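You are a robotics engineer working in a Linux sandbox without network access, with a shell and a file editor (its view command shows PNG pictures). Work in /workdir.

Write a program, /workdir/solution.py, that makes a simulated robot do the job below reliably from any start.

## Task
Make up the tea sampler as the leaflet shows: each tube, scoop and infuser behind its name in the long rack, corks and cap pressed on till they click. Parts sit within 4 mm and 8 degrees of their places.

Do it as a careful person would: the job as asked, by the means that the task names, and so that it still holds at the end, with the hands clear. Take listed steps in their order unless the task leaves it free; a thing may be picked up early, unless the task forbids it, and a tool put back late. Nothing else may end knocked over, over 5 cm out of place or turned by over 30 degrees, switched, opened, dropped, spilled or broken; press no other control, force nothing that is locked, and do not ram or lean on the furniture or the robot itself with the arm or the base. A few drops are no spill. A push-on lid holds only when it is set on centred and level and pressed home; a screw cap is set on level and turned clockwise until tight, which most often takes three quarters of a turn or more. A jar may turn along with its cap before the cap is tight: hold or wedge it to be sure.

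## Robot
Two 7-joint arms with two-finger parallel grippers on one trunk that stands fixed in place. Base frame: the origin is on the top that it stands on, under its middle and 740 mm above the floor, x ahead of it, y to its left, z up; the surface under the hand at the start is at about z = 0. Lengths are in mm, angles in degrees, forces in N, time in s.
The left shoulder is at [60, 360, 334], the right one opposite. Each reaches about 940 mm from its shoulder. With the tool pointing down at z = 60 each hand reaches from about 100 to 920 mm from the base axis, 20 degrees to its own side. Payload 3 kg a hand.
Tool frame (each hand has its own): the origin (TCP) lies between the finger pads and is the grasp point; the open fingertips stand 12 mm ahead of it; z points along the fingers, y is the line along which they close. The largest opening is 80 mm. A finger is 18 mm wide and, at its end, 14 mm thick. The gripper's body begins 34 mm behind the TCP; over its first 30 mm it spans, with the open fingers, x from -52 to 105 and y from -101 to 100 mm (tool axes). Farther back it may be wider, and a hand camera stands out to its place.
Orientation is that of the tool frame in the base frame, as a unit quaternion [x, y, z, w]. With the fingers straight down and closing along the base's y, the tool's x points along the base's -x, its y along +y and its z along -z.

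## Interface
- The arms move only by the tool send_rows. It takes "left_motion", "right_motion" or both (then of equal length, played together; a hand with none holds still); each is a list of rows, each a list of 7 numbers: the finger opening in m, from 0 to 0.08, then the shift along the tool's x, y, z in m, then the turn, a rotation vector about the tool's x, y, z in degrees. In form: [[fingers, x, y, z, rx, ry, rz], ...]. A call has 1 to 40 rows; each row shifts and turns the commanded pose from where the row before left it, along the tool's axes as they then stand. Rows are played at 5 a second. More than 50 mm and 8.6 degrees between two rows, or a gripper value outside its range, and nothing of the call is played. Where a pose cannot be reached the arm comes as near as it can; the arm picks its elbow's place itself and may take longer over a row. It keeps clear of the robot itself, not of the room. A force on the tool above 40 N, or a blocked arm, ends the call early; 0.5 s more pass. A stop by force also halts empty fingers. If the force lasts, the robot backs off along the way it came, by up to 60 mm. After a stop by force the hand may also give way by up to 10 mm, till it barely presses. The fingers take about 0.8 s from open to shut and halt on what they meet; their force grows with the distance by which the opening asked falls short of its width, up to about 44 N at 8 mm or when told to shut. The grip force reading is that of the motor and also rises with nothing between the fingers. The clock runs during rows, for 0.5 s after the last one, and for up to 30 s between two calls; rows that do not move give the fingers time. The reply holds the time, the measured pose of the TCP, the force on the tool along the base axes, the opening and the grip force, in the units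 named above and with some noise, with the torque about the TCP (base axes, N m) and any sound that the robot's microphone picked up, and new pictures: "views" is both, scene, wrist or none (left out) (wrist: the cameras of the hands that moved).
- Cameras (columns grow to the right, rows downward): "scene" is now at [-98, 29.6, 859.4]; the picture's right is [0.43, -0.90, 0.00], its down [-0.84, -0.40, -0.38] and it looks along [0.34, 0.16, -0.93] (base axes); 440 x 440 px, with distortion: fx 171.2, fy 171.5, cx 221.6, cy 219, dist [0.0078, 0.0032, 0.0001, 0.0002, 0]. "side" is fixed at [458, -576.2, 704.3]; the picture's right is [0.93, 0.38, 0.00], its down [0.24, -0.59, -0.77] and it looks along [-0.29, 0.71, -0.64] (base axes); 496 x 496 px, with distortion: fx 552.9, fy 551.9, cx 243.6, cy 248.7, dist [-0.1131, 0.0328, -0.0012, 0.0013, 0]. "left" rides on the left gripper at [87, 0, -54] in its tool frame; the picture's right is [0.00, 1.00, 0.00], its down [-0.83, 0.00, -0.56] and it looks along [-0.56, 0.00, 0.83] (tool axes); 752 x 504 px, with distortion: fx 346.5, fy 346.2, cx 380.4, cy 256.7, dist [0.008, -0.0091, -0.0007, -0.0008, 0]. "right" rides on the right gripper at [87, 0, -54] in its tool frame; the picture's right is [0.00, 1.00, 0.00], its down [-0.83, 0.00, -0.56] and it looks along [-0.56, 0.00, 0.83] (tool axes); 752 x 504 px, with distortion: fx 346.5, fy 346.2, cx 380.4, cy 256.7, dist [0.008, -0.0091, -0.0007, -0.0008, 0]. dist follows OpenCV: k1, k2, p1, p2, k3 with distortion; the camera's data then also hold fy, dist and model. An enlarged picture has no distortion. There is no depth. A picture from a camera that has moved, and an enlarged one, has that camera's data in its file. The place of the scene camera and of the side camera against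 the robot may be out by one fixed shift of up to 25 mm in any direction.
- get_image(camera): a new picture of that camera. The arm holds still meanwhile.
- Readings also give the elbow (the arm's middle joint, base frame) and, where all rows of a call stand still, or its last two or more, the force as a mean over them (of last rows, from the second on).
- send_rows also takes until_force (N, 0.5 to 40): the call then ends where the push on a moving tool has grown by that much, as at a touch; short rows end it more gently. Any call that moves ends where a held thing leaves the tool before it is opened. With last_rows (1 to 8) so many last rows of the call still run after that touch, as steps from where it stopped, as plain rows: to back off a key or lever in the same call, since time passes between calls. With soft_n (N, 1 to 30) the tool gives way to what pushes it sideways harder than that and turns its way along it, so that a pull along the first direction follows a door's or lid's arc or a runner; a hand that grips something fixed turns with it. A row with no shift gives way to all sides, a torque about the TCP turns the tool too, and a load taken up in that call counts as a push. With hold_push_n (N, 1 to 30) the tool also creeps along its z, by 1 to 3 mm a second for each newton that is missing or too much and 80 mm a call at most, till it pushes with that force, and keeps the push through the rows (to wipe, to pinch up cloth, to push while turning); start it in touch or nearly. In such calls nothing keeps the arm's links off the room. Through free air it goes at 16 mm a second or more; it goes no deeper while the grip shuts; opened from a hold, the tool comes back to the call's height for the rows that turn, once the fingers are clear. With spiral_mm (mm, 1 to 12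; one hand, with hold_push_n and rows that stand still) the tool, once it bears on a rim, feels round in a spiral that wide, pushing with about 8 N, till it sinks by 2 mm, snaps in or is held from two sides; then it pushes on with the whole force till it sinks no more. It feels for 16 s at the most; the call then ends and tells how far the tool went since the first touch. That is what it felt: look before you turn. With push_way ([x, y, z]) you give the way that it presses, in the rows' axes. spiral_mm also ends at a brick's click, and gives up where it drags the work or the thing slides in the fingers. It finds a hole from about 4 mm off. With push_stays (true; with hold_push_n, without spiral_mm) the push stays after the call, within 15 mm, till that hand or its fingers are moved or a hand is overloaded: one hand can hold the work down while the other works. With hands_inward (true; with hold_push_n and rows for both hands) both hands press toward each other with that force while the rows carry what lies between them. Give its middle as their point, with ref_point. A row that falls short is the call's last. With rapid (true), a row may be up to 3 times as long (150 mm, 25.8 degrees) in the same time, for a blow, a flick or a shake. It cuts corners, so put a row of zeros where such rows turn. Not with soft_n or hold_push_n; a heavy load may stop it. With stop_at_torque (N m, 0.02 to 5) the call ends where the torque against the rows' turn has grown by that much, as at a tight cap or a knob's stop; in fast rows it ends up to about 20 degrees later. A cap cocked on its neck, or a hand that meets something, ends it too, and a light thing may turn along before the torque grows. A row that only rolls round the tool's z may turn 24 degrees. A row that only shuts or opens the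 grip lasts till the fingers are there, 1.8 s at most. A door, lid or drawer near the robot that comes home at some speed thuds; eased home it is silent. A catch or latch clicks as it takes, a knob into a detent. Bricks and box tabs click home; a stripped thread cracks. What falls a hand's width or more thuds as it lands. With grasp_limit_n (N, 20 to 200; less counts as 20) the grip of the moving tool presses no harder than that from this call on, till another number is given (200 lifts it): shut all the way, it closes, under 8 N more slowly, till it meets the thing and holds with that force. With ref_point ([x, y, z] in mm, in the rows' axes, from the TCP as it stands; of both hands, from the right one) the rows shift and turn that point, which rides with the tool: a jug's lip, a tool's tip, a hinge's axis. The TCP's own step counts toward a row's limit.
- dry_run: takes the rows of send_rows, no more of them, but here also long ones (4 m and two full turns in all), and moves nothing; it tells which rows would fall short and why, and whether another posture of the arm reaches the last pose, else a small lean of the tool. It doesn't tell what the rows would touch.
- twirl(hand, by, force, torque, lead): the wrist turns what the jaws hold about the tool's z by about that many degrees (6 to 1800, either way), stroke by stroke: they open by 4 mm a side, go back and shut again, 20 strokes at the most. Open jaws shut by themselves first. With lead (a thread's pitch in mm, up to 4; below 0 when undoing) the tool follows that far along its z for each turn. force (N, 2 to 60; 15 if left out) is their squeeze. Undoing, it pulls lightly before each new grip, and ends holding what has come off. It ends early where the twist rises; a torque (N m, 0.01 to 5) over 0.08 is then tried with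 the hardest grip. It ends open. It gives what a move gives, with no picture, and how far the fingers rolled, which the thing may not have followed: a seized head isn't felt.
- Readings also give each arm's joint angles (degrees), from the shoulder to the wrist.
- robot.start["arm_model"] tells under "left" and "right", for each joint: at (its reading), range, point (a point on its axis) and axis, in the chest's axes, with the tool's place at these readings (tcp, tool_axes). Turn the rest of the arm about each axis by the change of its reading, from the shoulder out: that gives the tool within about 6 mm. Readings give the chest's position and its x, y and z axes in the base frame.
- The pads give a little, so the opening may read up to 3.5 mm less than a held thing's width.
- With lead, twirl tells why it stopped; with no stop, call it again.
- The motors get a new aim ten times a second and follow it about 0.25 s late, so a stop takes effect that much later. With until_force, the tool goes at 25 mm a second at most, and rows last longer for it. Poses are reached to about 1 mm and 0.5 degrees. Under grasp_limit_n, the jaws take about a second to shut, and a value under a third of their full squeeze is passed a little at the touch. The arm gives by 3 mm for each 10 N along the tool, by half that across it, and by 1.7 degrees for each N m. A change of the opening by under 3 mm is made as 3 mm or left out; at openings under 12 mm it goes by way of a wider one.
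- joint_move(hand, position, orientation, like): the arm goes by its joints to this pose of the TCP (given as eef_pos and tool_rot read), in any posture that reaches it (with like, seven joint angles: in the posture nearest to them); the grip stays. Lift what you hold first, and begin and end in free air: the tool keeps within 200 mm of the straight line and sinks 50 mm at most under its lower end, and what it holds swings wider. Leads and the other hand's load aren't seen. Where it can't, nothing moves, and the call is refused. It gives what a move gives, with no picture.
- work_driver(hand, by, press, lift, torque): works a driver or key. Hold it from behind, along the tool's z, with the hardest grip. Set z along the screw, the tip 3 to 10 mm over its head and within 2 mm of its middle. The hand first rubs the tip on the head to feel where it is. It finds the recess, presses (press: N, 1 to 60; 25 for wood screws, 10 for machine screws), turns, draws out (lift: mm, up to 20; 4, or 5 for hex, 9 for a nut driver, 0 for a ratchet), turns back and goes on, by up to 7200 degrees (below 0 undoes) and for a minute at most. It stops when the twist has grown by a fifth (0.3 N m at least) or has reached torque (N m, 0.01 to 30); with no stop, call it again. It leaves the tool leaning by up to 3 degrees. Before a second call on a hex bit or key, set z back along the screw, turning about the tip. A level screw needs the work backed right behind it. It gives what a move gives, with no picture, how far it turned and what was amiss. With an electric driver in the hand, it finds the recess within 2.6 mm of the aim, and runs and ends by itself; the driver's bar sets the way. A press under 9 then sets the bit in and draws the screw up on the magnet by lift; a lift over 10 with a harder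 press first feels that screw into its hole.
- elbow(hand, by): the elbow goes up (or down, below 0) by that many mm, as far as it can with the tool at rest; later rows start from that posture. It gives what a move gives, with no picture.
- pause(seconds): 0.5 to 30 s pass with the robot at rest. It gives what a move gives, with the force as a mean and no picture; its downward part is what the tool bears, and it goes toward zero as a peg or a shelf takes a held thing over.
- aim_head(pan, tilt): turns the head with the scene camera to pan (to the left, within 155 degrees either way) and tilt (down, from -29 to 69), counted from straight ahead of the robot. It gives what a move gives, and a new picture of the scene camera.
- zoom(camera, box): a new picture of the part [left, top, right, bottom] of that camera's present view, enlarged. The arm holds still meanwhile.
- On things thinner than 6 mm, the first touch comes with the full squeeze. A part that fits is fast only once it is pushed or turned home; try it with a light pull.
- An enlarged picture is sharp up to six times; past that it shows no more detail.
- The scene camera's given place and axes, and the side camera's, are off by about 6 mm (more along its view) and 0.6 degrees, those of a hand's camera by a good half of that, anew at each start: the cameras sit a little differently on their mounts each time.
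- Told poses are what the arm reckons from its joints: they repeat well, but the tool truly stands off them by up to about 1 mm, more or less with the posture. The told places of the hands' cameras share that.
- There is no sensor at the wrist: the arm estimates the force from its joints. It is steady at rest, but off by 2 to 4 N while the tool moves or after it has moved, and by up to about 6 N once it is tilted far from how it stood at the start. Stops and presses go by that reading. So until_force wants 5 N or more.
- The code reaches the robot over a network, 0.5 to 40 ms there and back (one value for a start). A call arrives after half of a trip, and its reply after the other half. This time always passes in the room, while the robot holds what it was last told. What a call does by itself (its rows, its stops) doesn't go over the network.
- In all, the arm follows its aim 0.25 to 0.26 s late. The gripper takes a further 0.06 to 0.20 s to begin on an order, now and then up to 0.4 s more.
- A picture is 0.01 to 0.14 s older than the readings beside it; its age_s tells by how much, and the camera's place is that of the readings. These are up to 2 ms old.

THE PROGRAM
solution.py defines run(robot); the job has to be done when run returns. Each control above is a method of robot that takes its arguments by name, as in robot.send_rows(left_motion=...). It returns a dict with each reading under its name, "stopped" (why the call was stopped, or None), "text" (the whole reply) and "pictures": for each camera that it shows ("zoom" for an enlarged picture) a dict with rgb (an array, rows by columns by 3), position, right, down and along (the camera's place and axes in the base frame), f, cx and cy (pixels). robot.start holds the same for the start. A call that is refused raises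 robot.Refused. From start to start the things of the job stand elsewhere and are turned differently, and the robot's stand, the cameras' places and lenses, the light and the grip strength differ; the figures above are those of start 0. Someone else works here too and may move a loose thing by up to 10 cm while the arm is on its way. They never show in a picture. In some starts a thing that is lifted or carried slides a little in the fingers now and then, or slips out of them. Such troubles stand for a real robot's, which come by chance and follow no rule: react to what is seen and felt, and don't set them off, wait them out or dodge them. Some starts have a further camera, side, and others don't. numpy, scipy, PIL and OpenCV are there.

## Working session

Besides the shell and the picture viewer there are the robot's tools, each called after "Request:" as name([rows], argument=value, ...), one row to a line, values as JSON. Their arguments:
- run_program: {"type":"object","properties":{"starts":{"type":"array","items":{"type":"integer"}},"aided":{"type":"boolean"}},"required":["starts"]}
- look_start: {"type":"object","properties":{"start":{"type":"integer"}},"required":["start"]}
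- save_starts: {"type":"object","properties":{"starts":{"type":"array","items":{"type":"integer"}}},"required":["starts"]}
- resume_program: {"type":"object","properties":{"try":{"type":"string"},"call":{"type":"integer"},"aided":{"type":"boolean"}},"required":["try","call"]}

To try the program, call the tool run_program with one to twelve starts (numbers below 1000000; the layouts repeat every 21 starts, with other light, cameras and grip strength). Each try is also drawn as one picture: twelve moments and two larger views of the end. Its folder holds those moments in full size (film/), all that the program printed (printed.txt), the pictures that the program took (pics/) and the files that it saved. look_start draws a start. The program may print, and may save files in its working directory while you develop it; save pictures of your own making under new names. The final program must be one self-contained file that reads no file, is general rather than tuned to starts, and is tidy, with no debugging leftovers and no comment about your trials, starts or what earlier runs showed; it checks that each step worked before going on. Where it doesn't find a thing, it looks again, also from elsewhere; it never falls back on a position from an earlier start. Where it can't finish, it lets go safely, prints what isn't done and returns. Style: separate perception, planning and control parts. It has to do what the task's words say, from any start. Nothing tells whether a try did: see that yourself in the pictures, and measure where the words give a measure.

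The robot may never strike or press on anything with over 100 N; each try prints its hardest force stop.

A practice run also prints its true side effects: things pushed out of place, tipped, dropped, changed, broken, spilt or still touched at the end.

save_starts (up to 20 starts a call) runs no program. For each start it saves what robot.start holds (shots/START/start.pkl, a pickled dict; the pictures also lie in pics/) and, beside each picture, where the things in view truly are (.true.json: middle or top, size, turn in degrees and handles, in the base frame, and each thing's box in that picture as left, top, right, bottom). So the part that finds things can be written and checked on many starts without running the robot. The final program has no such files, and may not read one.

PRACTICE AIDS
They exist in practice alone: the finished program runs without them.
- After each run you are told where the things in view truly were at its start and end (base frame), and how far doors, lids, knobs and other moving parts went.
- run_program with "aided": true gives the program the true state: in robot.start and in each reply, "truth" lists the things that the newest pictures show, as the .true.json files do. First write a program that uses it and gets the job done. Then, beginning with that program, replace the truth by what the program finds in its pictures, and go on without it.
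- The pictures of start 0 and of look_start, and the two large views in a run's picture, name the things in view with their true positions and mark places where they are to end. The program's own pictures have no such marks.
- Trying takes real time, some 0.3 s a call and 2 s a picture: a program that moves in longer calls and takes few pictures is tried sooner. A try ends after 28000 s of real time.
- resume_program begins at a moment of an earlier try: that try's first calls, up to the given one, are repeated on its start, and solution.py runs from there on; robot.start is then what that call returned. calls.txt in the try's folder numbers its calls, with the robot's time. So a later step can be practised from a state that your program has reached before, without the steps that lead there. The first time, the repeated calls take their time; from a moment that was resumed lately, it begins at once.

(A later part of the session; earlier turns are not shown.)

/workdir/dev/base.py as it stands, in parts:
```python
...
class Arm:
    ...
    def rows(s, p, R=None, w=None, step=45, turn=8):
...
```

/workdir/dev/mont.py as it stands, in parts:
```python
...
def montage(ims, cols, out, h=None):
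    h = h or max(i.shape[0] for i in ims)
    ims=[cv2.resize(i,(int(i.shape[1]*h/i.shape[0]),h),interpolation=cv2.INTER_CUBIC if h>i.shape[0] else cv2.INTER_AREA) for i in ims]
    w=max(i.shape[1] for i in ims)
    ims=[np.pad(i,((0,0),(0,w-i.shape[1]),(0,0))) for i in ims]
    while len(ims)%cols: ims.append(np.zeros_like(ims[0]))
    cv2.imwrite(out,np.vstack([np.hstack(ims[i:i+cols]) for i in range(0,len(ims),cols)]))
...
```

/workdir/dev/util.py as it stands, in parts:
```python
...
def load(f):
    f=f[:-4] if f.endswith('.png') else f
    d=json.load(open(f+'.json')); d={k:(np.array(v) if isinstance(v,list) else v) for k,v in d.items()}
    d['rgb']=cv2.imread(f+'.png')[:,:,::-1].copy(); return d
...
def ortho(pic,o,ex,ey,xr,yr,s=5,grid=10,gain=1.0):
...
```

```bash
cd /workdir; mkdir -p dev/src; cat > dev/src/00_head.py <<'E'
"""Makes up the tea sampler in the leaflet's order: tubes, corks, scoop, infuser, cap.

Parts of this file: geometry, perception, planning, control, and the job itself.
Lengths are in mm and angles in degrees, in the robot's base frame unless said otherwise.
"""
from dataclasses import dataclass, field

import cv2
import numpy as np
from scipy import ndimage
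from scipy.optimize import least_squares, linear_sum_assignment
from scipy.spatial.transform import Rotation

HANDS = ("left", "right")
UP = np.array([0.0, 0.0, 1.0])


# ======================================================================== geometry

def turn_z(angle):
    c, s = np.cos(np.radians(angle)), np.sin(np.radians(angle))
    return np.array([[c, -s, 0.0], [s, c, 0.0], [0.0, 0.0, 1.0]])


def turn_by(vector):
    """Rotation matrix of a rotation vector in degrees."""
    return Rotation.from_rotvec(vector, degrees=True).as_matrix()


def turn_of(matrix):
    """Rotation vector, in degrees, of a rotation matrix."""
    return Rotation.from_matrix(matrix).as_rotvec(degrees=True)


def wrap(angle):
    return (angle + 180.0) % 360.0 - 180.0


def dot(a, b):
    return (a * b).sum(-1)


def norm(a):
    return np.linalg.norm(a, axis=-1)


def at_height(xy, z):
    return np.array([xy[0], xy[1], z], float)


def tool_axes(yaw, lean=0.0):
    """Fingers down, the camera facing `yaw`; a positive lean points the fingers that way too."""
    return turn_z(yaw) @ np.diag([-1.0, 1.0, -1.0]) @ turn_by([0.0, -lean, 0.0])


E
cat > dev/src/30_arm.py <<'E'
# ======================================================================== planning: the arms

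# The left arm is the mirror image of the right one. Joint angles are the robot's readings.
SHOULDER = np.array([60.0, -360.0, 334.0])
MIRROR = {"left": np.array([1.0, -1.0, 1.0]), "right": np.ones(3)}
UPPER_ARM, FOREARM, ELBOW_OFFSET, WRIST_OFFSET, WRIST_TO_TCP = 316.0, 384.0, 82.5, 88.0, 207.0
LINKS = [(0, 0, 0), (0, 0, -1), (0, UPPER_ARM, 1), (ELBOW_OFFSET, 0, 1),
         (-ELBOW_OFFSET, FOREARM, -1), (0, 0, 1), (WRIST_OFFSET, 0, 1)]  # offset, length, quarter twists
JOINT_SIGN = np.array([1, 1, 1, -1, 1, -1, 1])
JOINT_ZERO = np.array([0, 0, 0, 0, 0, 180, 0])
JOINT_LOW = np.array([-164.0, -99, -164, 6, -164, -33, -209])
JOINT_HIGH = np.array([164.0, 99, 164, 174, 164, 179, 119])

# Balls (link, x, y, z, radius) that cover an arm; link 7 is the tool.
BALLS = np.array(
    [(0, 0, 0, -170, 56), (0, 0, 0, -130, 56), (0, 0, -20, -85, 56), (0, 0, -50, -45, 56), (0, 0, -74, 0, 56),
     (0, 0, -30, 0, 56), (1, 0, 0, 30, 56), (1, 0, 0, 74, 56), (1, 0, -45, 50, 56), (1, 0, -85, 20, 56),
     (1, 0, -130, 0, 56), (1, 0, -170, 0, 56), (2, 0, 0, -100, 56), (2, 15, 10, -65, 56), (2, 50, 35, -30, 55),
     (2, 82, 56, 0, 56), (2, 82, 20, 0, 56), (3, 0, 0, 20, 56), (3, 0, 0, 56, 56), (3, -45, 35, 35, 55),
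     (3, -75, 70, 8, 56), (3, -82, 105, 0, 56), (4, 0, 0, -225, 56), (4, 0, 15, -195, 52), (4, 0, 55, -165, 38),
     (4, 0, 78, -130, 32), (4, 0, 88, -95, 32), (4, 0, 92, -60, 35), (4, 0, 82, 0, 50), (4, 0, 35, 0, 50),
     (5, 0, 0, 8, 50), (5, 45, 10, 3, 50), (5, 88, -10, 0, 46), (5, 88, 38, 0, 46), (6, 0, 0, 68, 46)]
    + [(7, 0, y, z, 27) for y in (-80, -40, 0, 40, 80) for z in (-56, -88)]
    + [(7, 0, -70, -122, 24), (7, 0, 70, -122, 24), (7, -36, 0, -60, 26), (7, 90, 0, -58, 22), (7, 55, 0, -78, 14),
       (7, 0, -50, -20, 16), (7, 0, 50, -20, 16), (7, 0, -47, 3, 11), (7, 0, 47, 3, 11)], float)
BALL_LINK = BALLS[:, 0].astype(int)
ON_TOOL = BALL_LINK == 7
SELF_PAIRS = np.array([(i, j) for i, a in enumerate(BALL_LINK) for j, b in enumerate(BALL_LINK)
                       if (a <= 1 and b >= 4 and j > 23) or (a in (2, 3) and b == 7) or (a == 4 and b == 7)]).T


def link_frames(hand, joints):
    """Frames (..., 8, 4, 4) of the seven links and the tool."""
    q = np.radians(np.asarray(joints, float) * JOINT_SIGN + JOINT_ZERO)
    frame = np.broadcast_to(np.eye(4), q.shape[:-1] + (4, 4)).copy()
    frame[..., :3, 3] = SHOULDER
    frames = []
    for i, (offset, length, sa) in enumerate(LINKS):
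        ca, c, s = 1 - abs(sa), np.cos(q[..., i]), np.sin(q[..., i])
        step = np.zeros_like(frame)
        step[..., 0, 0], step[..., 0, 1] = c, -s
        step[..., 1, 0], step[..., 1, 1] = s * ca, c * ca
        step[..., 2, 0], step[..., 2, 1] = s * sa, c * sa
        step[..., 1:3, 2] = -sa, ca
        step[..., 3] = offset, -sa * length, ca * length, 1
        frame = frame @ step
        frames.append(frame)
    to_tool = np.diag([-1.0, -MIRROR[hand][1], 1.0, 1.0])
    to_tool[2, 3] = WRIST_TO_TCP
    frames = np.stack(frames + [frame @ to_tool], -3)
    frames[..., :3, :] *= MIRROR[hand][:, None]
    return frames


def tool_pose(hand, joints):
    frame = link_frames(hand, joints)[..., 7, :, :]
    return frame[..., :3, 3], frame[..., :3, :3]


def ball_centres(frames):
    own = frames[..., BALL_LINK, :3, :]
    return (own[..., :3] @ BALLS[:, 1:4, None])[..., 0] + own[..., 3]


def postures(hand, position, axes, step=4.0):
    """All postures within the joint ranges that give this tool pose, by steps of the last joint."""
    flip = MIRROR[hand]
    position, axes = position * flip, axes * flip[:, None] * flip
    q7 = np.radians(np.arange(JOINT_LOW[6] + 1, JOINT_HIGH[6], step))
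    x6 = np.outer(-np.cos(q7), axes[:, 0]) + np.outer(np.sin(q7), axes[:, 1])
    z6 = np.cross(axes[:, 2], x6)
    span = SHOULDER - (position - WRIST_TO_TCP * axes[:, 2] - WRIST_OFFSET * x6)
    d = norm(span)
    back = span / d[:, None]
    upper, fore = np.hypot(UPPER_ARM, ELBOW_OFFSET), np.hypot(FOREARM, ELBOW_OFFSET)
    e1 = z6 - dot(back, z6)[:, None] * back
    with np.errstate(invalid="ignore", divide="ignore"):
        at_shoulder = np.arccos((d * d + upper ** 2 - fore ** 2) / (2 * d * upper)) + np.arctan(ELBOW_OFFSET / UPPER_ARM)
        at_wrist = np.arccos((d * d + fore ** 2 - upper ** 2) / (2 * d * fore)) + np.arctan(ELBOW_OFFSET / FOREARM)
        swivel = np.arccos(-dot(back, z6) / np.tan(at_wrist) / norm(e1))[:, None]
        e1 = e1 / norm(e1)[:, None]
    a, b = at_shoulder[:, None], at_wrist[:, None]
    found = []
    for side in (1, -1):
        out = np.cos(swivel) * e1 + side * np.sin(swivel) * np.cross(back, e1)
        z5 = -np.cos(b) * back - np.sin(b) * out
        z3, x3 = -np.cos(a) * back + np.sin(a) * out, -np.sin(a) * back - np.cos(a) * out
        z4, x5 = np.cross(x3, z3), np.cross(z5, z6)
        q5 = np.arctan2(-dot(x5, z4), dot(x5, np.cross(z5, z4)))
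        q6 = (1.5 * np.pi - np.arctan2(dot(x6, z5), dot(x6, x5))) % (2 * np.pi) - np.pi / 2
        for facing in (1, -1):
            q1 = np.arctan2(facing * z3[:, 1], facing * z3[:, 0])
            q2 = facing * np.arccos(np.clip(z3[:, 2], -1, 1))
            z2 = np.stack([-np.sin(q1), np.cos(q1), 0 * q1], -1)
            q3 = np.arctan2(dot(x3, z2), dot(x3, np.cross(z2, z3)))
            found.append(np.stack([q1, q2, q3, at_shoulder + at_wrist, q5, q6, q7], -1))
    found = np.degrees(np.concatenate(found))
    return found[joint_margin(found) >= 0]


def joint_margin(joints):
    return np.minimum(joints - JOINT_LOW, JOINT_HIGH - joints).min(-1)


def jacobian(hand, frames):
    """Tool speed (m, rad) for each radian of a joint."""
    axis = frames[..., :7, :3, 2] * (JOINT_SIGN * MIRROR[hand][1])[:, None]
    lever = (frames[..., 7:, :3, 3] - frames[..., :7, :3, 3]) / 1000
    return np.concatenate([np.cross(axis, lever), axis], -1).swapaxes(-1, -2)


def least_step(jac, error):
    gram = jac @ jac.swapaxes(-1, -2) + 1e-5 * np.eye(jac.shape[-2])
    return np.degrees(jac.swapaxes(-1, -2) @ np.linalg.solve(gram, error[..., None]))[..., 0]


def follow(hand, joints, position, axes, step=20.0):
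    """Postures (steps, n, 7) along a straight line to a pose, as the robot picks them when it plays rows."""
    joints = np.atleast_2d(joints).astype(float)
    start, start_axes = tool_pose(hand, joints[0])
    turn = turn_of(axes @ start_axes.T)
    count = int(max(norm(position - start) / step, norm(turn) / 6)) + 1
    path = []
    for t in np.linspace(0, 1, count + 1)[1:]:
        aim, aim_axes = start + t * (position - start), turn_by(t * turn) @ start_axes
        for _ in range(2):
            frames = link_frames(hand, joints)
            twist = np.cross(frames[:, 7, :3, :3].swapaxes(1, 2), aim_axes.T).sum(1) / 2
            error = np.concatenate([(aim - frames[:, 7, :3, 3]) / 1000, twist], -1)
            joints = joints + least_step(jacobian(hand, frames), error)
        path.append(joints)
    return np.array(path)


@dataclass
class Block:
    """A box with rounded edges; with no width it is a rod, with no size a ball."""
    centre: np.ndarray
    half: tuple
    axes: np.ndarray = field(default_factory=lambda: np.eye(3))
    radius: float = 0.0

    def distance(self, points):
        inside = np.abs((points - self.centre) @ self.axes) - self.half
        return norm(np.maximum(inside, 0)) + np.minimum(inside.max(-1), 0) - self.radius


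def post(xy, low, high, radius):
    """An upright cylinder, as a rod with a rounded top."""
    top = high - 0.4 * radius
    return Block(at_height(xy, (low + top) / 2), (0, 0, max(top - low, 0) / 2), radius=radius)


ROBOT_BLOCKS = (
    [Block(np.array([60.0, y, 65]), (0, 0, 65), radius=62) for y in (-360, 360)]
    + [Block(np.array([60.0, y, 0]), (0, 0, 10), radius=78) for y in (-360, 360)]
    + [Block(np.array([-25.0, y, 20]), (40, 60, 40), radius=32) for y in (-360, 360)]
    + [Block(np.array([0.0, 0, 0]), (0, 0, 40), radius=52), Block(np.array([-15.0, 0, 85]), (82, 26, 10), radius=6),
       Block(np.array([-60.0, 0, 475]), (12, 8, 385), turn_by([0, -8.5, 0]), 10),
       Block(np.array([-110.0, 0, 860]), (0, 0, 0), radius=90)])


E
cat > /tmp/a.py <<'E'
import sys; sys.path.insert(0,'dev')
exec(open('dev/src/00_head.py').read()+open('dev/src/30_arm.py').read())
import json,glob
np.set_printoptions(precision=0,suppress=True,linewidth=150)
def clear(h,Q):
    C=ball_centres(link_frames(h,Q)); r=BALLS[:,4]; i,j=SELF_PAIRS
    wr=(BALL_LINK[i]==4)
    D=(norm(C[:,i]-C[:,j])-r[i]-r[j])
    a=D[:,~wr].min(1); w=D[:,wr].min(1)
    m=BALL_LINK>=2
    b=np.min([(B.distance(C[:,m])-r[m]).min(1) for B in ROBOT_BLOCKS+[Block(np.array([60.,-360*MIRROR[h][1]*-1*-1*(-1),240]),(0,0,100),radius=60)]],0)
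    return np.minimum(a,b),w
def best(h,xy,z,yaws,lean=0):
    out=(-99,)
    for y in yaws:
        Q=postures(h,at_height(xy,z),tool_axes(y,lean),3)
        if not len(Q): continue
        P=follow(h,Q,at_height(xy,z+50),tool_axes(y,lean),25); P=np.concatenate([Q[None],P])
        c,w=clear(h,P.reshape(-1,7)); c=c.reshape(len(P),-1).min(0); w=w.reshape(len(P),-1).min(0); jm=joint_margin(P).min(0)
        s=np.minimum(np.minimum(jm,c/3),(w+12)/1.5); k=s.argmax()
        if s[k]>out[0]: out=(round(s[k],1),y,int(jm[k]),int(c[k]),int(w[k]),Q[k])
    return out
for r in (130,157,180,210,250,300):
  for lean in (0,-10,-20,-35):
    print(r,lean,best('left',(60+r*.75,360+r*.66),92,range(-180,180,20),lean))
E
time python3 /tmp/a.py
```

```text
130 0 (np.float64(-1.1), -180, 0, -3, 36, array([ -0.,  -7., -32., 173., 164., -13., -16.]))
130 -10 (np.float64(-1.3), 100, 1, -4, 62, array([ -88.,    2.,   25.,  169., -162.,  -18., -160.]))
130 -20 (np.float64(-1.0), -20, 0, 0, 33, array([ -48.,   11.,   41.,  168.,  143.,  -27., -169.]))
130 -35 (np.float64(1.4), 40, 1, 12, 15, array([-97., -92., 102., 172.,  74., 112., -55.]))
157 0 (np.float64(-3.1), 80, 0, -9, 27, array([  26.,   -4.,  -60.,  169.,  164.,  -14., -118.]))
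157 -10 (np.float64(1.5), 100, 2, 4, 23, array([-129.,   17.,   86.,  166.,  154.,  -20.,  -97.]))
157 -20 (np.float64(0.4), 120, 1, 1, 20, array([-138.,   28.,   81.,  164.,  154.,  -22.,  -91.]))
157 -35 (np.float64(5.8), 40, 5, 33, 16, array([-104.,  -87.,  100.,  168.,   71.,  106.,  -55.]))
180 0 (np.float64(2.3), -120, 2, 6, 43, array([ 61.,  -5., -95., 165., 162., -15.,  44.]))
180 -10 (np.float64(3.9), 140, 3, 11, 39, array([ -59.,    2.,  -10.,  168., -143.,  -17., -145.]))
180 -20 (np.float64(2.8), 140, 2, 10, 48, array([ 122.,   -8.,  153.,  171., -123.,  -24., -181.]))
180 -35 (np.float64(9.6), 40, 9, 28, 16, array([ 70.,  85., -81., 164.,  69., 103., -55.]))
210 0 (np.float64(5.1), 20, 5, 35, 54, array([-108.,   12.,   79.,  162.,  143.,  -19., -154.]))
210 -10 (np.float64(7.7), 160, 7, 50, 30, array([ -79.,    3.,   12.,  166., -139.,  -15., -127.]))
210 -20 (np.float64(5.7), -60, 5, 21, 32, array([-126.,  -29.,   97.,  161., -151.,  -18.,   65.]))
210 -35 (np.float64(14.7), 40, 14, 53, 16, array([ 65.,  84., -82., 159.,  67., 102., -55.]))
250 0 (np.float64(3.6), 160, 3, 59, 18, array([  13.,   16.,  -65.,  155., -140.,  -23., -109.]))
250 -10 (np.float64(11.6), -120, 11, 35, 28, array([  38.,    8.,  -90.,  162., -139.,  -10.,  -31.]))
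250 -20 (np.float64(11.2), 40, 11, 74, 17, array([ 67.,  75., -85., 162.,  74.,  86., -52.]))
250 -35 (np.float64(21.0), 40, 20, 73, 47, array([-139.,   75.,   82.,  153.,  -62.,   95.,   50.]))
300 0 (np.float64(7.5), 120, 7, 69, 67, array([ 72.,  84., -83., 166.,  95.,  83.,  26.]))
300 -10 (np.float64(13.1), 40, 13, 100, 17, array([ 64.,  68., -85., 160.,  78.,  74., -52.]))
300 -20 (np.float64(20.0), 40, 20, 60, 47, array([-140.,   76.,   85.,  154.,  -73.,   88.,   50.]))
300 -35 (np.float64(28.8), 40, 28, 119, 52, array([  51.,  -63., -100.,  145.,  -55.,   87.,   44.]))
real	0m5.461s
user	0m5.077s
sys	0m0.473s
```

```bash
cd /workdir; cat > dev/src/35_route.py <<'E'
# ======================================================================== planning: postures and routes

@dataclass
class Load:
    """What a hand carries: balls (x, y, z, radius) and its upward axis in the tool frame, and the tilt it bears."""
    balls: np.ndarray
    axis: np.ndarray
    tilt: float


class Space:
    """The room as one arm meets it."""
    WRIST_SLACK = 22.0  # the balls of forearm and hand overlap before the real links touch

    def __init__(self, hand, other_joints, blocks, load=None):
        self.hand, self.load = hand, load
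        self.blocks = blocks
        self.other = ball_centres(link_frames(other_hand(hand), other_joints))

    def clearance(self, joints, hand_too=True):
        """Least gap of each posture to the robot itself and the room; `hand_too` tests the hand against the room."""
        joints = np.atleast_2d(joints)
        frames = link_frames(self.hand, joints)
        centres, radius = ball_centres(frames), BALLS[:, 4]
        i, j = SELF_PAIRS
        slack = self.WRIST_SLACK * (BALL_LINK[i] == 4)
        gap = (norm(centres[:, i] - centres[:, j]) - radius[i] - radius[j] + slack).min(1)
        moving = BALL_LINK >= 2
        centres, radius, on_tool = centres[:, moving], radius[moving], ON_TOOL[moving]
        if self.load and hand_too:
            carried = self.load.balls[:, :3] @ frames[:, 7, :3, :3].swapaxes(1, 2) + frames[:, 7:, :3, 3]
            centres, radius = np.concatenate([centres, carried], 1), np.r_[radius, self.load.balls[:, 3]]
        squares = dot(centres, centres)[..., None] + dot(self.other, self.other) - 2 * centres @ self.other.T
        gap = np.minimum(gap, (np.sqrt(np.maximum(squares, 0)) - radius[:, None] - BALLS[:, 4]).min((1, 2)) - 15)
        if not hand_too:
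            centres, radius = centres[:, ~on_tool], radius[~on_tool]
        for block in ROBOT_BLOCKS + self.blocks:
            gap = np.minimum(gap, (block.distance(centres) - radius).min(1))
        return gap

    def comfort(self, path, hand_too=True):
        """For paths (steps, n, 7): 1 far from joint stops, singular postures and obstacles, 0 or less if unusable."""
        flat = path.reshape(-1, 7)
        jac = jacobian(self.hand, link_frames(self.hand, flat)) * np.array([1, 1, 1, 0.3, 0.3, 0.3])[:, None]
        agility = np.sqrt(np.maximum(np.linalg.eigvalsh(jac @ jac.swapaxes(1, 2))[:, 0], 0))
        marks = np.minimum.reduce([(joint_margin(flat) - 1) / 14, (agility - 0.012) / 0.05,
                                   (self.clearance(flat, hand_too) - 5) / 35])
        return np.minimum(marks, 1).reshape(path.shape[:-1]).min(0)

    def tilt(self, joints):
        return np.degrees(np.arccos(np.clip((tool_pose(self.hand, joints)[1] @ self.load.axis)[..., 2], -1, 1)))

    def levelled(self, joints):
        """The nearest posture that holds the load upright."""
        for _ in range(6):
            frames = link_frames(self.hand, joints)
            twist = np.cross(frames[7, :3, :3] @ self.load.axis, UP)
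            joints = joints + least_step(jacobian(self.hand, frames)[3:5], twist[:2])
            joints = np.clip(joints, JOINT_LOW + 3, JOINT_HIGH - 3)
        return joints

    def leg(self, a, b, need, depth=3):
        """Postures that lead from a to b by straight joint moves, or None. `need(joints)` is the gap to keep."""
        line = np.linspace(a, b, int(np.abs(b - a).max() / 2.5) + 3)
        tcp = tool_pose(self.hand, line)[0]
        tipped = self.load and self.tilt(line).max() > self.load.tilt
        swings = (norm(tcp - np.linspace(tcp[0], tcp[-1], len(tcp))).max() > 130
                  or tcp[:, 2].min() < min(tcp[0, 2], tcp[-1, 2]) - 35)
        if not tipped and not swings:
            return [b] if (self.clearance(line) >= need(line)).all() else None
        if depth == 0:
            return None
        middle = self.levelled((a + b) / 2) if tipped else (a + b) / 2
        first = self.leg(a, middle, need, depth - 1)
        second = first and self.leg(middle, b, need, depth - 1)
        return second and first + second

    def route(self, start, goal, rng, gap=25.0):
        """Postures that lead from start to goal with a gap to everything, or None."""
        ends = np.array([start, goal])
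        end_gaps = self.clearance(ends) - 3

        def need(line):
            away = np.abs(line[:, None] - ends).max(-1)
            return np.minimum((end_gaps + 0.5 * np.maximum(away - 6, 0)).min(1), gap)

        found = self.leg(start, goal, need)
        for count in (150, 600, 1500):
            found = found or self.search(np.concatenate([ends, self.stopovers(ends, count, gap, rng)]), need)
        return found

    def stopovers(self, ends, count, gap, rng):
        """Free postures scattered around the line between two postures, and close around each."""
        t = np.clip(rng.uniform(-0.3, 1.3, (3 * count, 1)), 0, 1)
        spread = rng.uniform(5, 25 + count / 15, (3 * count, 1))
        joints = ends[0] + t * (ends[1] - ends[0]) + spread * rng.normal(size=(3 * count, 7))
        joints = np.clip(joints, JOINT_LOW + 4, JOINT_HIGH - 4)
        if self.load:
            joints = np.array([self.levelled(q) for q in joints])
            joints = joints[self.tilt(joints) < self.load.tilt / 2]
        return joints[self.clearance(joints) > gap + 5][:count]

    def search(self, nodes, need):
        """Shortest route from node 0 to node 1; legs are only tested once a candidate route uses them."""
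        length = norm((nodes[:, None] - nodes) * [1.2, 1.2, 1, 1, 0.6, 0.6, 0.3])
        cost, legs = 20 + length * (1 + length / 200), {}
        for _ in range(120):
            total, before = dijkstra(cost, indices=0, return_predecessors=True)
            if total[1] > 1e5:
                return None
            chain = [1]
            while chain[0] != 0:
                chain.insert(0, before[chain[0]])
            steps = list(zip(chain, chain[1:]))
            for a, b in steps:
                if (a, b) not in legs:
                    legs[a, b] = self.leg(nodes[a], nodes[b], need)
                if legs[a, b] is None:
                    cost[a, b] = cost[b, a] = 1e6
            if all(legs[step] for step in steps):
                return [q for step in steps for q in legs[step]]
        return None


def other_hand(hand):
    return HANDS[hand == HANDS[0]]


def joint_distance(a, b):
    return norm((a - b) * [1.2, 1.2, 1, 1, 0.7, 0.7, 0.4])


E
sed -i 's/^from scipy.spatial.transform import Rotation/from scipy.sparse.csgraph import dijkstra\nfrom scipy.spatial.transform import Rotation/' dev/src/00_head.py
cat > dev/log.py <<'E'


# ---- development logging
import pickle as _pk, time as _tm, os as _os
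class _Spy:
    def __init__(s, robot):
        s._r = robot; s.Refused = robot.Refused; s.start = robot.start; s.log = []
        s._keep('start', {}, robot.start)
    def _keep(s, name, k, r):
        d = {a: b for a, b in r.items() if a != 'pictures'}
        d['pics'] = {c: {a: b for a, b in p.items() if a != 'rgb'} for c, p in r.get('pictures', {}).items()}
        s.log.append((name, k, d, getattr(s, 'tag', None)))
    def __getattr__(s, name):
        if name.startswith('_') or name == 'tag': raise AttributeError(name)
        f = getattr(s._r, name)
        def call(**k):
            try: r = f(**k)
            except s.Refused as e:
                print('   REFUSED', name, e); s.log.append((name, k, {'refused': str(e), 'pics': {}}, None)); raise
            s._keep(name, k, r)
            if r.get('stopped'): print('   stopped', len(s.log) - 1, name, r['stopped'])
            return r
        return call
_run = run
def run(robot):
    spy = _Spy(robot); t = _tm.time(); c = _tm.process_time()
    try: _run(spy)
    finally:
        _pk.dump(spy.log, open('log.pkl', 'wb')); print('real', round(_tm.time() - t), 'cpu', round(_tm.process_time() - c))
E
cat > dev/collect.py <<'E'
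PARK=np.array([-60.,-5,0,115,0,60,-20])
class Rig:
    def __init__(s,robot):
        s.robot=robot; s.r=robot.start; s.rng=np.random.default_rng(0)
        s.blocks=[Block(np.array([300.,0,0]),(600,1500,125)),Block(np.array([700.,0,0]),(200,1500,270)),Block(np.array([300.,-1100,0]),(600,450,270))]
    def q(s,h): return np.array(s.r[h+'_joint angles'])
    def space(s,h): return Space(h,s.q(other_hand(h)),s.blocks)
    def line(s,h,p):
        p0=np.array(s.r[h+'_eef_pos']); R=Rotation.from_quat(s.r[h+'_tool_rot']).as_matrix(); n=int(norm(p-p0)/40)+1
        s.r=s.robot.send_rows(**{h+'_motion':[[.08,*map(float,R.T@(p-p0)/n/1000),0,0,0]]*n})
    def to(s,h,q):
        path=s.space(h).route(s.q(h),q,s.rng)
        if not path: print('no route'); return False
        for w in path:
            p,R=tool_pose(h,w)
            try: s.r=s.robot.joint_move(hand=h,position=p.tolist(),orientation=Rotation.from_matrix(R).as_quat().tolist(),like=w.tolist())
            except s.robot.Refused: return False
            print(h,np.round(p),np.round(w),'dq',np.round(s.q(h)-w),s.r['time_s'])
        return True
    def look(s,h,target,yaw,off,dist):
        R=tool_axes(yaw,off-34.3); p=np.array(target)-R@np.array([-.563,0,.826])*dist-R@np.array([87,0,-54.])
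        Q=postures(h,p,R)
        if not len(Q): print('no ik'); return
        c=s.space(h).comfort(Q[None])
        if c.max()<.25: print('no comfort',c.max()); return
        k=np.argmax(np.where(c>.25,c-joint_distance(Q,s.q(h))/150,-99))
        if s.to(h,Q[k]): s.r=s.robot.get_image(camera=h)
def run(robot):
    g=Rig(robot); rack=[t for t in robot.start['truth'] if 'rack' in t['name']][0]; c=np.array(rack['centre'])
    for h in HANDS:
        p=np.array(g.r[h+'_eef_pos']); g.line(h,at_height(p,380))
    for h in HANDS: g.to(h,PARK)
    robot.tag='scene'; robot.get_image(camera='scene'); robot.zoom(camera='scene',box=[100,100,340,340])
    for h in HANDS:
        sg=1 if h=='left' else -1
        robot.tag='survey'
        for y in (c[1]+sg*350,c[1]+sg*80): g.look(h,[300,y,0],0,0,450)
        robot.tag='calib'
        for yaw,off,d in [(0,10,260),(-90*sg,20,280),(-45*sg,34,300),(0,34,260),(45*sg,5,330),(90*sg,10,290),(180,25,300)]:
            g.look(h,at_height(c,42),yaw,off,d)
        g.to(h,PARK)
E
cat dev/src/00_head.py dev/src/30_arm.py dev/src/35_route.py dev/collect.py dev/log.py > solution.py
```

```text
(no output)
```

Request:
run_program(starts=[0,1,2], aided=true)

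```text
start 0: the program crashed; ended at 8 s after 9 calls; force stops 2, the hardest at 43 N; side effects: none; picture: runs/005_start0/film.png
truly, at the start (base frame, mm): sampler rack middle [203.0, 181.0, 21.0], turned -93.0 degrees; mint tube middle [233.0, -157.0, 56.0], turned -113.0 degrees; rose tube middle [176.0, 466.0, 56.0], turned -82.0 degrees; chamomile tube middle [302.0, -213.0, 56.0], turned -89.0 degrees; lavender tube middle [184.0, 581.0, 56.0], turned -108.0 degrees; marigold tube middle [234.0, -215.0, 56.0], turned -65.0 degrees; cornflower tube middle [252.0, 577.0, 56.0], turned -84.0 degrees; rosehip tube middle [180.0, 524.0, 56.0], turned -97.0 degrees; cinnamon tube middle [231.0, -99.0, 56.0], turned -104.0 degrees; tea scoop middle [248.0, 519.0, 60.0], turned -94.0 degrees; stick infuser middle [301.0, -156.0, 56.0], turned -88.0 degrees; cork stopper middle [16.0, 224.0, 14.0], turned 165.0 degrees; cork stopper middle [389.0, 484.0, 14.0], turned -12.0 degrees; cork stopper middle [356.0, 62.0, 14.0], turned 12.0 degrees; cork stopper middle [96.0, 231.0, 14.0], turned 128.0 degrees; cork stopper middle [75.0, 62.0, 14.0], turned -3.0 degrees
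truly, at the end (base frame, mm): sampler rack middle [203.0, 181.0, 21.0], turned -93.0 degrees; mint tube middle [233.0, -157.0, 56.0], turned -113.0 degrees; rose tube middle [176.0, 466.0, 56.0], turned -82.0 degrees; chamomile tube middle [302.0, -213.0, 56.0], turned -89.0 degrees; lavender tube middle [184.0, 581.0, 56.0], turned -108.0 degrees; marigold tube middle [234.0, -215.0, 56.0], turned -65.0 degrees; cornflower tube middle [252.0, 577.0, 56.0], turned -84.0 degrees; rosehip tube middle [180.0, 524.0, 56.0], turned -97.0 degrees; cinnamon tube middle [231.0, -99.0, 56.0], turned -104.0 degrees; tea scoop middle [248.0, 519.0, 60.0], turned -94.0 degrees; stick infuser middle [301.0, -156.0, 56.0], turned -88.0 degrees; cork stopper middle [16.0, 224.0, 14.0], turned 165.0 degrees; cork stopper middle [389.0, 484.0, 14.0], turned -12.0 degrees; cork stopper middle [356.0, 62.0, 14.0], turned 12.0 degrees; cork stopper middle [96.0, 231.0, 14.0], turned 128.0 degrees; cork stopper middle [75.0, 62.0, 14.0], turned -3.0 degrees
left [343. 850. 414.] [-60.  -5.   0. 115.   0.  60. -20.] dq [ 4.  0. -4. -0. -0.  0.  0.] 4.1
   stopped 4 joint_move stopped (right hand): the force on the tool passed its limit at 40 N (the readings are from after the stop); the commanded pose is now the measured one
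right [ 677. -446.  403.] [-10.   8.   3.  99.  -1.  68.  12.] dq [ 33.   8.   2. -10.  -1.   5.  21.] 5.6
   stopped 5 joint_move stopped (right hand): the force on the tool passed its limit at 43 N (the readings are from after the stop); the commanded pose is now the measured one
right [ 343. -850.  414.] [-60.  -5.   0. 115.   0.  60. -20.] dq [ 82.  20.   4. -24.  -2.  12.  51.] 6.6
left [342. 531. 356.] [-36. -19.  11. 134. -10.  96. -24.] dq [-1. -0.  1.  0.  0. -0. -0.] 8.3
real 13 cpu 0
Traceback (most recent call last):
  File "solution.py", line 418, in run
    try: _run(spy)
         ~~~~^^^^^
  File "solution.py", line 387, in run
    for y in (c[1]+sg*350,c[1]+sg*80): g.look(h,[300,y,0],0,0,450)
                                       ~~~~~~^^^^^^^^^^^^^^^^^^^^^
  File "solution.py", line 374, in look
    c=s.space(h).comfort(Q[None])
      ~~~~~~~^^^
  File "solution.py", line 357, in space
    def space(s,h): return Space(h,s.q(other_hand(h)),s.blocks)
                                   ~~~^^^^^^^^^^^^^^^
  File "solution.py", line 356, in q
    def q(s,h): return np.array(s.r[h+'_joint angles'])
                                ~~~^^^^^^^^^^^^^^^^^^^
KeyError: 'right_joint angles'

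start 1: the program crashed; ended at 11 s after 8 calls; force stops 0; side effects: none; picture: runs/005_start1/film.png
truly, at the start (base frame, mm): sampler rack middle [266.0, 0.0, 21.0], turned -90.0 degrees; mint tube middle [314.0, -340.0, 56.0], turned -103.0 degrees; rose tube middle [309.0, 265.0, 56.0], turned -89.0 degrees; chamomile tube middle [392.0, -382.0, 56.0], turned -79.0 degrees; lavender tube middle [330.0, 379.0, 56.0], turned -115.0 degrees; marigold tube middle [326.0, -397.0, 56.0], turned -55.0 degrees; cornflower tube middle [397.0, 367.0, 56.0], turned -91.0 degrees; rosehip tube middle [320.0, 322.0, 56.0], turned -104.0 degrees; cinnamon tube middle [302.0, -283.0, 56.0], turned -94.0 degrees; tea scoop middle [387.0, 310.0, 60.0], turned -101.0 degrees; stick infuser middle [380.0, -326.0, 56.0], turned -78.0 degrees; cork stopper middle [227.0, 302.0, 14.0], turned -173.0 degrees; cork stopper middle [467.0, 384.0, 14.0], turned 87.0 degrees; cork stopper middle [394.0, 151.0, 14.0], turned -130.0 degrees; cork stopper middle [80.0, 136.0, 14.0], turned 129.0 degrees; cork stopper middle [146.0, 147.0, 14.0], turned 110.0 degrees
truly, at the end (base frame, mm): sampler rack middle [266.0, 0.0, 21.0], turned -90.0 degrees; mint tube middle [314.0, -340.0, 56.0], turned -103.0 degrees; rose tube middle [309.0, 265.0, 56.0], turned -89.0 degrees; chamomile tube middle [392.0, -382.0, 56.0], turned -79.0 degrees; lavender tube middle [330.0, 379.0, 56.0], turned -115.0 degrees; marigold tube middle [326.0, -397.0, 56.0], turned -55.0 degrees; cornflower tube middle [397.0, 367.0, 56.0], turned -91.0 degrees; rosehip tube middle [320.0, 322.0, 56.0], turned -104.0 degrees; cinnamon tube middle [302.0, -283.0, 56.0], turned -94.0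 degrees; tea scoop middle [387.0, 310.0, 60.0], turned -101.0 degrees; stick infuser middle [380.0, -326.0, 56.0], turned -78.0 degrees; cork stopper middle [227.0, 302.0, 14.0], turned -173.0 degrees; cork stopper middle [467.0, 384.0, 14.0], turned 87.0 degrees; cork stopper middle [394.0, 151.0, 14.0], turned -130.0 degrees; cork stopper middle [80.0, 136.0, 14.0], turned 129.0 degrees; cork stopper middle [146.0, 147.0, 14.0], turned 110.0 degrees
left [343. 850. 414.] [-60.  -5.   0. 115.   0.  60. -20.] dq [ 6. -0. -5.  0. -0. -0.  0.] 5.1
right [ 343. -850.  414.] [-60.  -5.   0. 115.   0.  60. -20.] dq [ 3.  0. -2.  0. -0.  0.  0.] 8.0
left [342. 350. 356.] [-25. -28.  23. 139.   7. 101.  -8.] dq [ 0.  0. -0. -0. -0.  0.  0.] 10.5
real 14 cpu 0
Traceback (most recent call last):
  File "solution.py", line 418, in run
    try: _run(spy)
         ~~~~^^^^^
  File "solution.py", line 387, in run
    for y in (c[1]+sg*350,c[1]+sg*80): g.look(h,[300,y,0],0,0,450)
                                       ~~~~~~^^^^^^^^^^^^^^^^^^^^^
  File "solution.py", line 374, in look
    c=s.space(h).comfort(Q[None])
      ~~~~~~~^^^
  File "solution.py", line 357, in space
    def space(s,h): return Space(h,s.q(other_hand(h)),s.blocks)
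                                   ~~~^^^^^^^^^^^^^^^
  File "solution.py", line 356, in q
    def q(s,h): return np.array(s.r[h+'_joint angles'])
                                ~~~^^^^^^^^^^^^^^^^^^^
KeyError: 'right_joint angles'

start 2: the program crashed; ended at 11 s after 9 calls; force stops 0; side effects: none; picture: runs/005_start2/film.png
truly, at the start (base frame, mm): sampler rack middle [308.0, 224.0, 21.0], turned -87.0 degrees; mint tube middle [273.0, -127.0, 56.0], turned -123.0 degrees; rose tube middle [334.0, 486.0, 56.0], turned -82.0 degrees; chamomile tube middle [332.0, -193.0, 56.0], turned -99.0 degrees; lavender tube middle [343.0, 602.0, 56.0], turned -108.0 degrees; marigold tube middle [265.0, -184.0, 56.0], turned -75.0 degrees; cornflower tube middle [411.0, 597.0, 56.0], turned -84.0 degrees; rosehip tube middle [338.0, 544.0, 56.0], turned -97.0 degrees; cinnamon tube middle [280.0, -69.0, 56.0], turned -114.0 degrees; tea scoop middle [406.0, 539.0, 60.0], turned -94.0 degrees; stick infuser middle [340.0, -136.0, 56.0], turned -98.0 degrees; cork stopper middle [153.0, 448.0, 14.0], turned -68.0 degrees; cork stopper middle [173.0, 193.0, 14.0], turned 37.0 degrees; cork stopper middle [399.0, 270.0, 14.0], turned 31.0 degrees; cork stopper middle [418.0, 187.0, 14.0], turned 15.0 degrees; cork stopper middle [177.0, 88.0, 14.0], turned -143.0 degrees
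truly, at the end (base frame, mm): sampler rack middle [308.0, 224.0, 21.0], turned -87.0 degrees; mint tube middle [273.0, -127.0, 56.0], turned -123.0 degrees; rose tube middle [334.0, 486.0, 56.0], turned -82.0 degrees; chamomile tube middle [332.0, -193.0, 56.0], turned -99.0 degrees; lavender tube middle [343.0, 602.0, 56.0], turned -108.0 degrees; marigold tube middle [265.0, -184.0, 56.0], turned -75.0 degrees; cornflower tube middle [411.0, 597.0, 56.0], turned -84.0 degrees; rosehip tube middle [338.0, 544.0, 56.0], turned -97.0 degrees; cinnamon tube middle [280.0, -69.0, 56.0], turned -114.0 degrees; tea scoop middle [406.0, 539.0, 60.0], turned -94.0 degrees; stick infuser middle [340.0, -136.0, 56.0], turned -98.0 degrees; cork stopper middle [153.0, 448.0, 14.0], turned -68.0 degrees; cork stopper middle [173.0, 193.0, 14.0], turned 37.0 degrees; cork stopper middle [399.0, 270.0, 14.0], turned 31.0 degrees; cork stopper middle [418.0, 187.0, 14.0], turned 15.0 degrees; cork stopper middle [177.0, 88.0, 14.0], turned -143.0 degrees
left [343. 850. 414.] [-60.  -5.   0. 115.   0.  60. -20.] dq [ 2.  0. -2.  0.  0. -0.  0.] 4.6
right [ 640. -463.  398.] [-12.   2.   2. 107.  -0.  66.  10.] dq [ 8.  0. -8. -0.  0.  0. -0.] 6.6
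right [ 343. -850.  414.] [-60.  -5.   0. 115.   0.  60. -20.] dq [ 8.  0. -8. -0. -1.  0.  1.] 9.6
left [342. 574. 356.] [-41. -16.  12. 131. -13.  95. -28.] dq [ 0. -0. -0.  0. -0. -0.  0.] 11.2
real 14 cpu 0
Traceback (most recent call last):
  File "solution.py", line 418, in run
    try: _run(spy)
         ~~~~^^^^^
  File "solution.py", line 387, in run
    for y in (c[1]+sg*350,c[1]+sg*80): g.look(h,[300,y,0],0,0,450)
                                       ~~~~~~^^^^^^^^^^^^^^^^^^^^^
  File "solution.py", line 374, in look
    c=s.space(h).comfort(Q[None])
      ~~~~~~~^^^
  File "solution.py", line 357, in space
    def space(s,h): return Space(h,s.q(other_hand(h)),s.blocks)
                                   ~~~^^^^^^^^^^^^^^^
  File "solution.py", line 356, in q
    def q(s,h): return np.array(s.r[h+'_joint angles'])
                                ~~~^^^^^^^^^^^^^^^^^^^
KeyError: 'right_joint angles'
```

```bash
cd /workdir; cat > /tmp/a.py <<'E'
import pickle
for i,(n,k,r,t) in enumerate(pickle.load(open('runs/005_start0/log.pkl','rb'))):
    if i in (4,5): print(i,n,r['right_eef_pos'],r['right_tool_rot'],r['right_ft_force'],r['right_moment'])
    if n=='get_image': print(r.keys(), r['text'])
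E
python3 /tmp/a.py; cat > /tmp/b.py <<'E'
import sys; sys.path.insert(0,'dev')
from util import *; from mont import montage
ims=[]
for s in (0,1,2):
    import glob
    f=glob.glob(f'runs/005_start{s}/pics/*zoom.png')[0]
    ims.append(ortho(load(f),[0,0,0],[0,-1,0],[1,0,0],(-900,700),(-200,900),.65,100))
montage(ims,1,'v/a.png',500)
E
python3 /tmp/b.py
```

```text
4 joint_move [648.0, -74.6, 389.4] [0.053, 0.998, 0.002, 0.014] [-7.2, 0.5, 0.1] [-0.03, -0.18, -0.1]
5 joint_move [649.2, -87.6, 391.1] [0.039, 0.999, 0.001, 0.025] [-4.8, 0.1, 1.1] [0.11, -0.32, 0.27]
dict_keys(['stopped', 'text', 'taken', 'truth', 'pics']) taken
dict_keys(['stopped', 'text', 'taken', 'truth', 'pics']) taken
```

View /workdir/v/a.png

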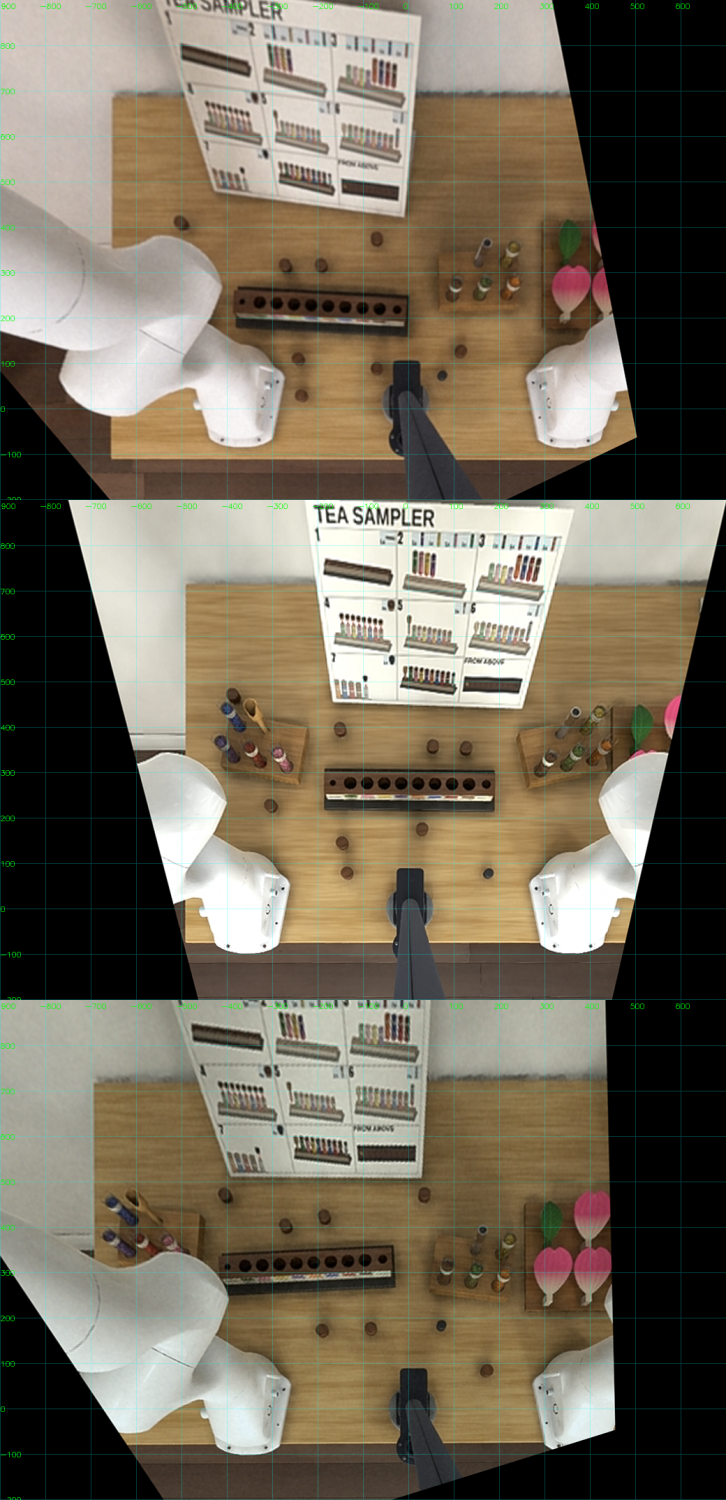

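```bash
cd /workdir; python3 - <<'E'
s=open('dev/collect.py').read()
s=s.replace("Block(np.array([300.,-1100,0]),(600,450,270))]","Block(np.array([300.,-1100,0]),(600,450,270)),Block(np.array([860.,0,0]),(200,1500,1500))]")
s=s.replace("s.r=s.robot.get_image(camera=h)","s.robot.get_image(camera=h)")
s=s.replace("g.line(h,at_height(p,380))","g.line(h,np.array([min(p[0],500),p[1],380]))")
s=s.replace("            print(h,np.round(p),np.round(w),'dq',np.round(s.q(h)-w),s.r['time_s'])\n","            if s.r['stopped']: return False\n")
s=s.replace("print('no comfort',c.max()); ","").replace("print('no ik'); ","")
s=s.replace("PARK=np.array([-60.,-5,0,115,0,60,-20])","PARK=np.array([-70.,-15,0,125,0,70,-20])")
open('dev/collect.py','w').write(s)
E
cat dev/src/00_head.py dev/src/30_arm.py dev/src/35_route.py dev/collect.py dev/log.py > solution.py
```

```text
(no output)
```

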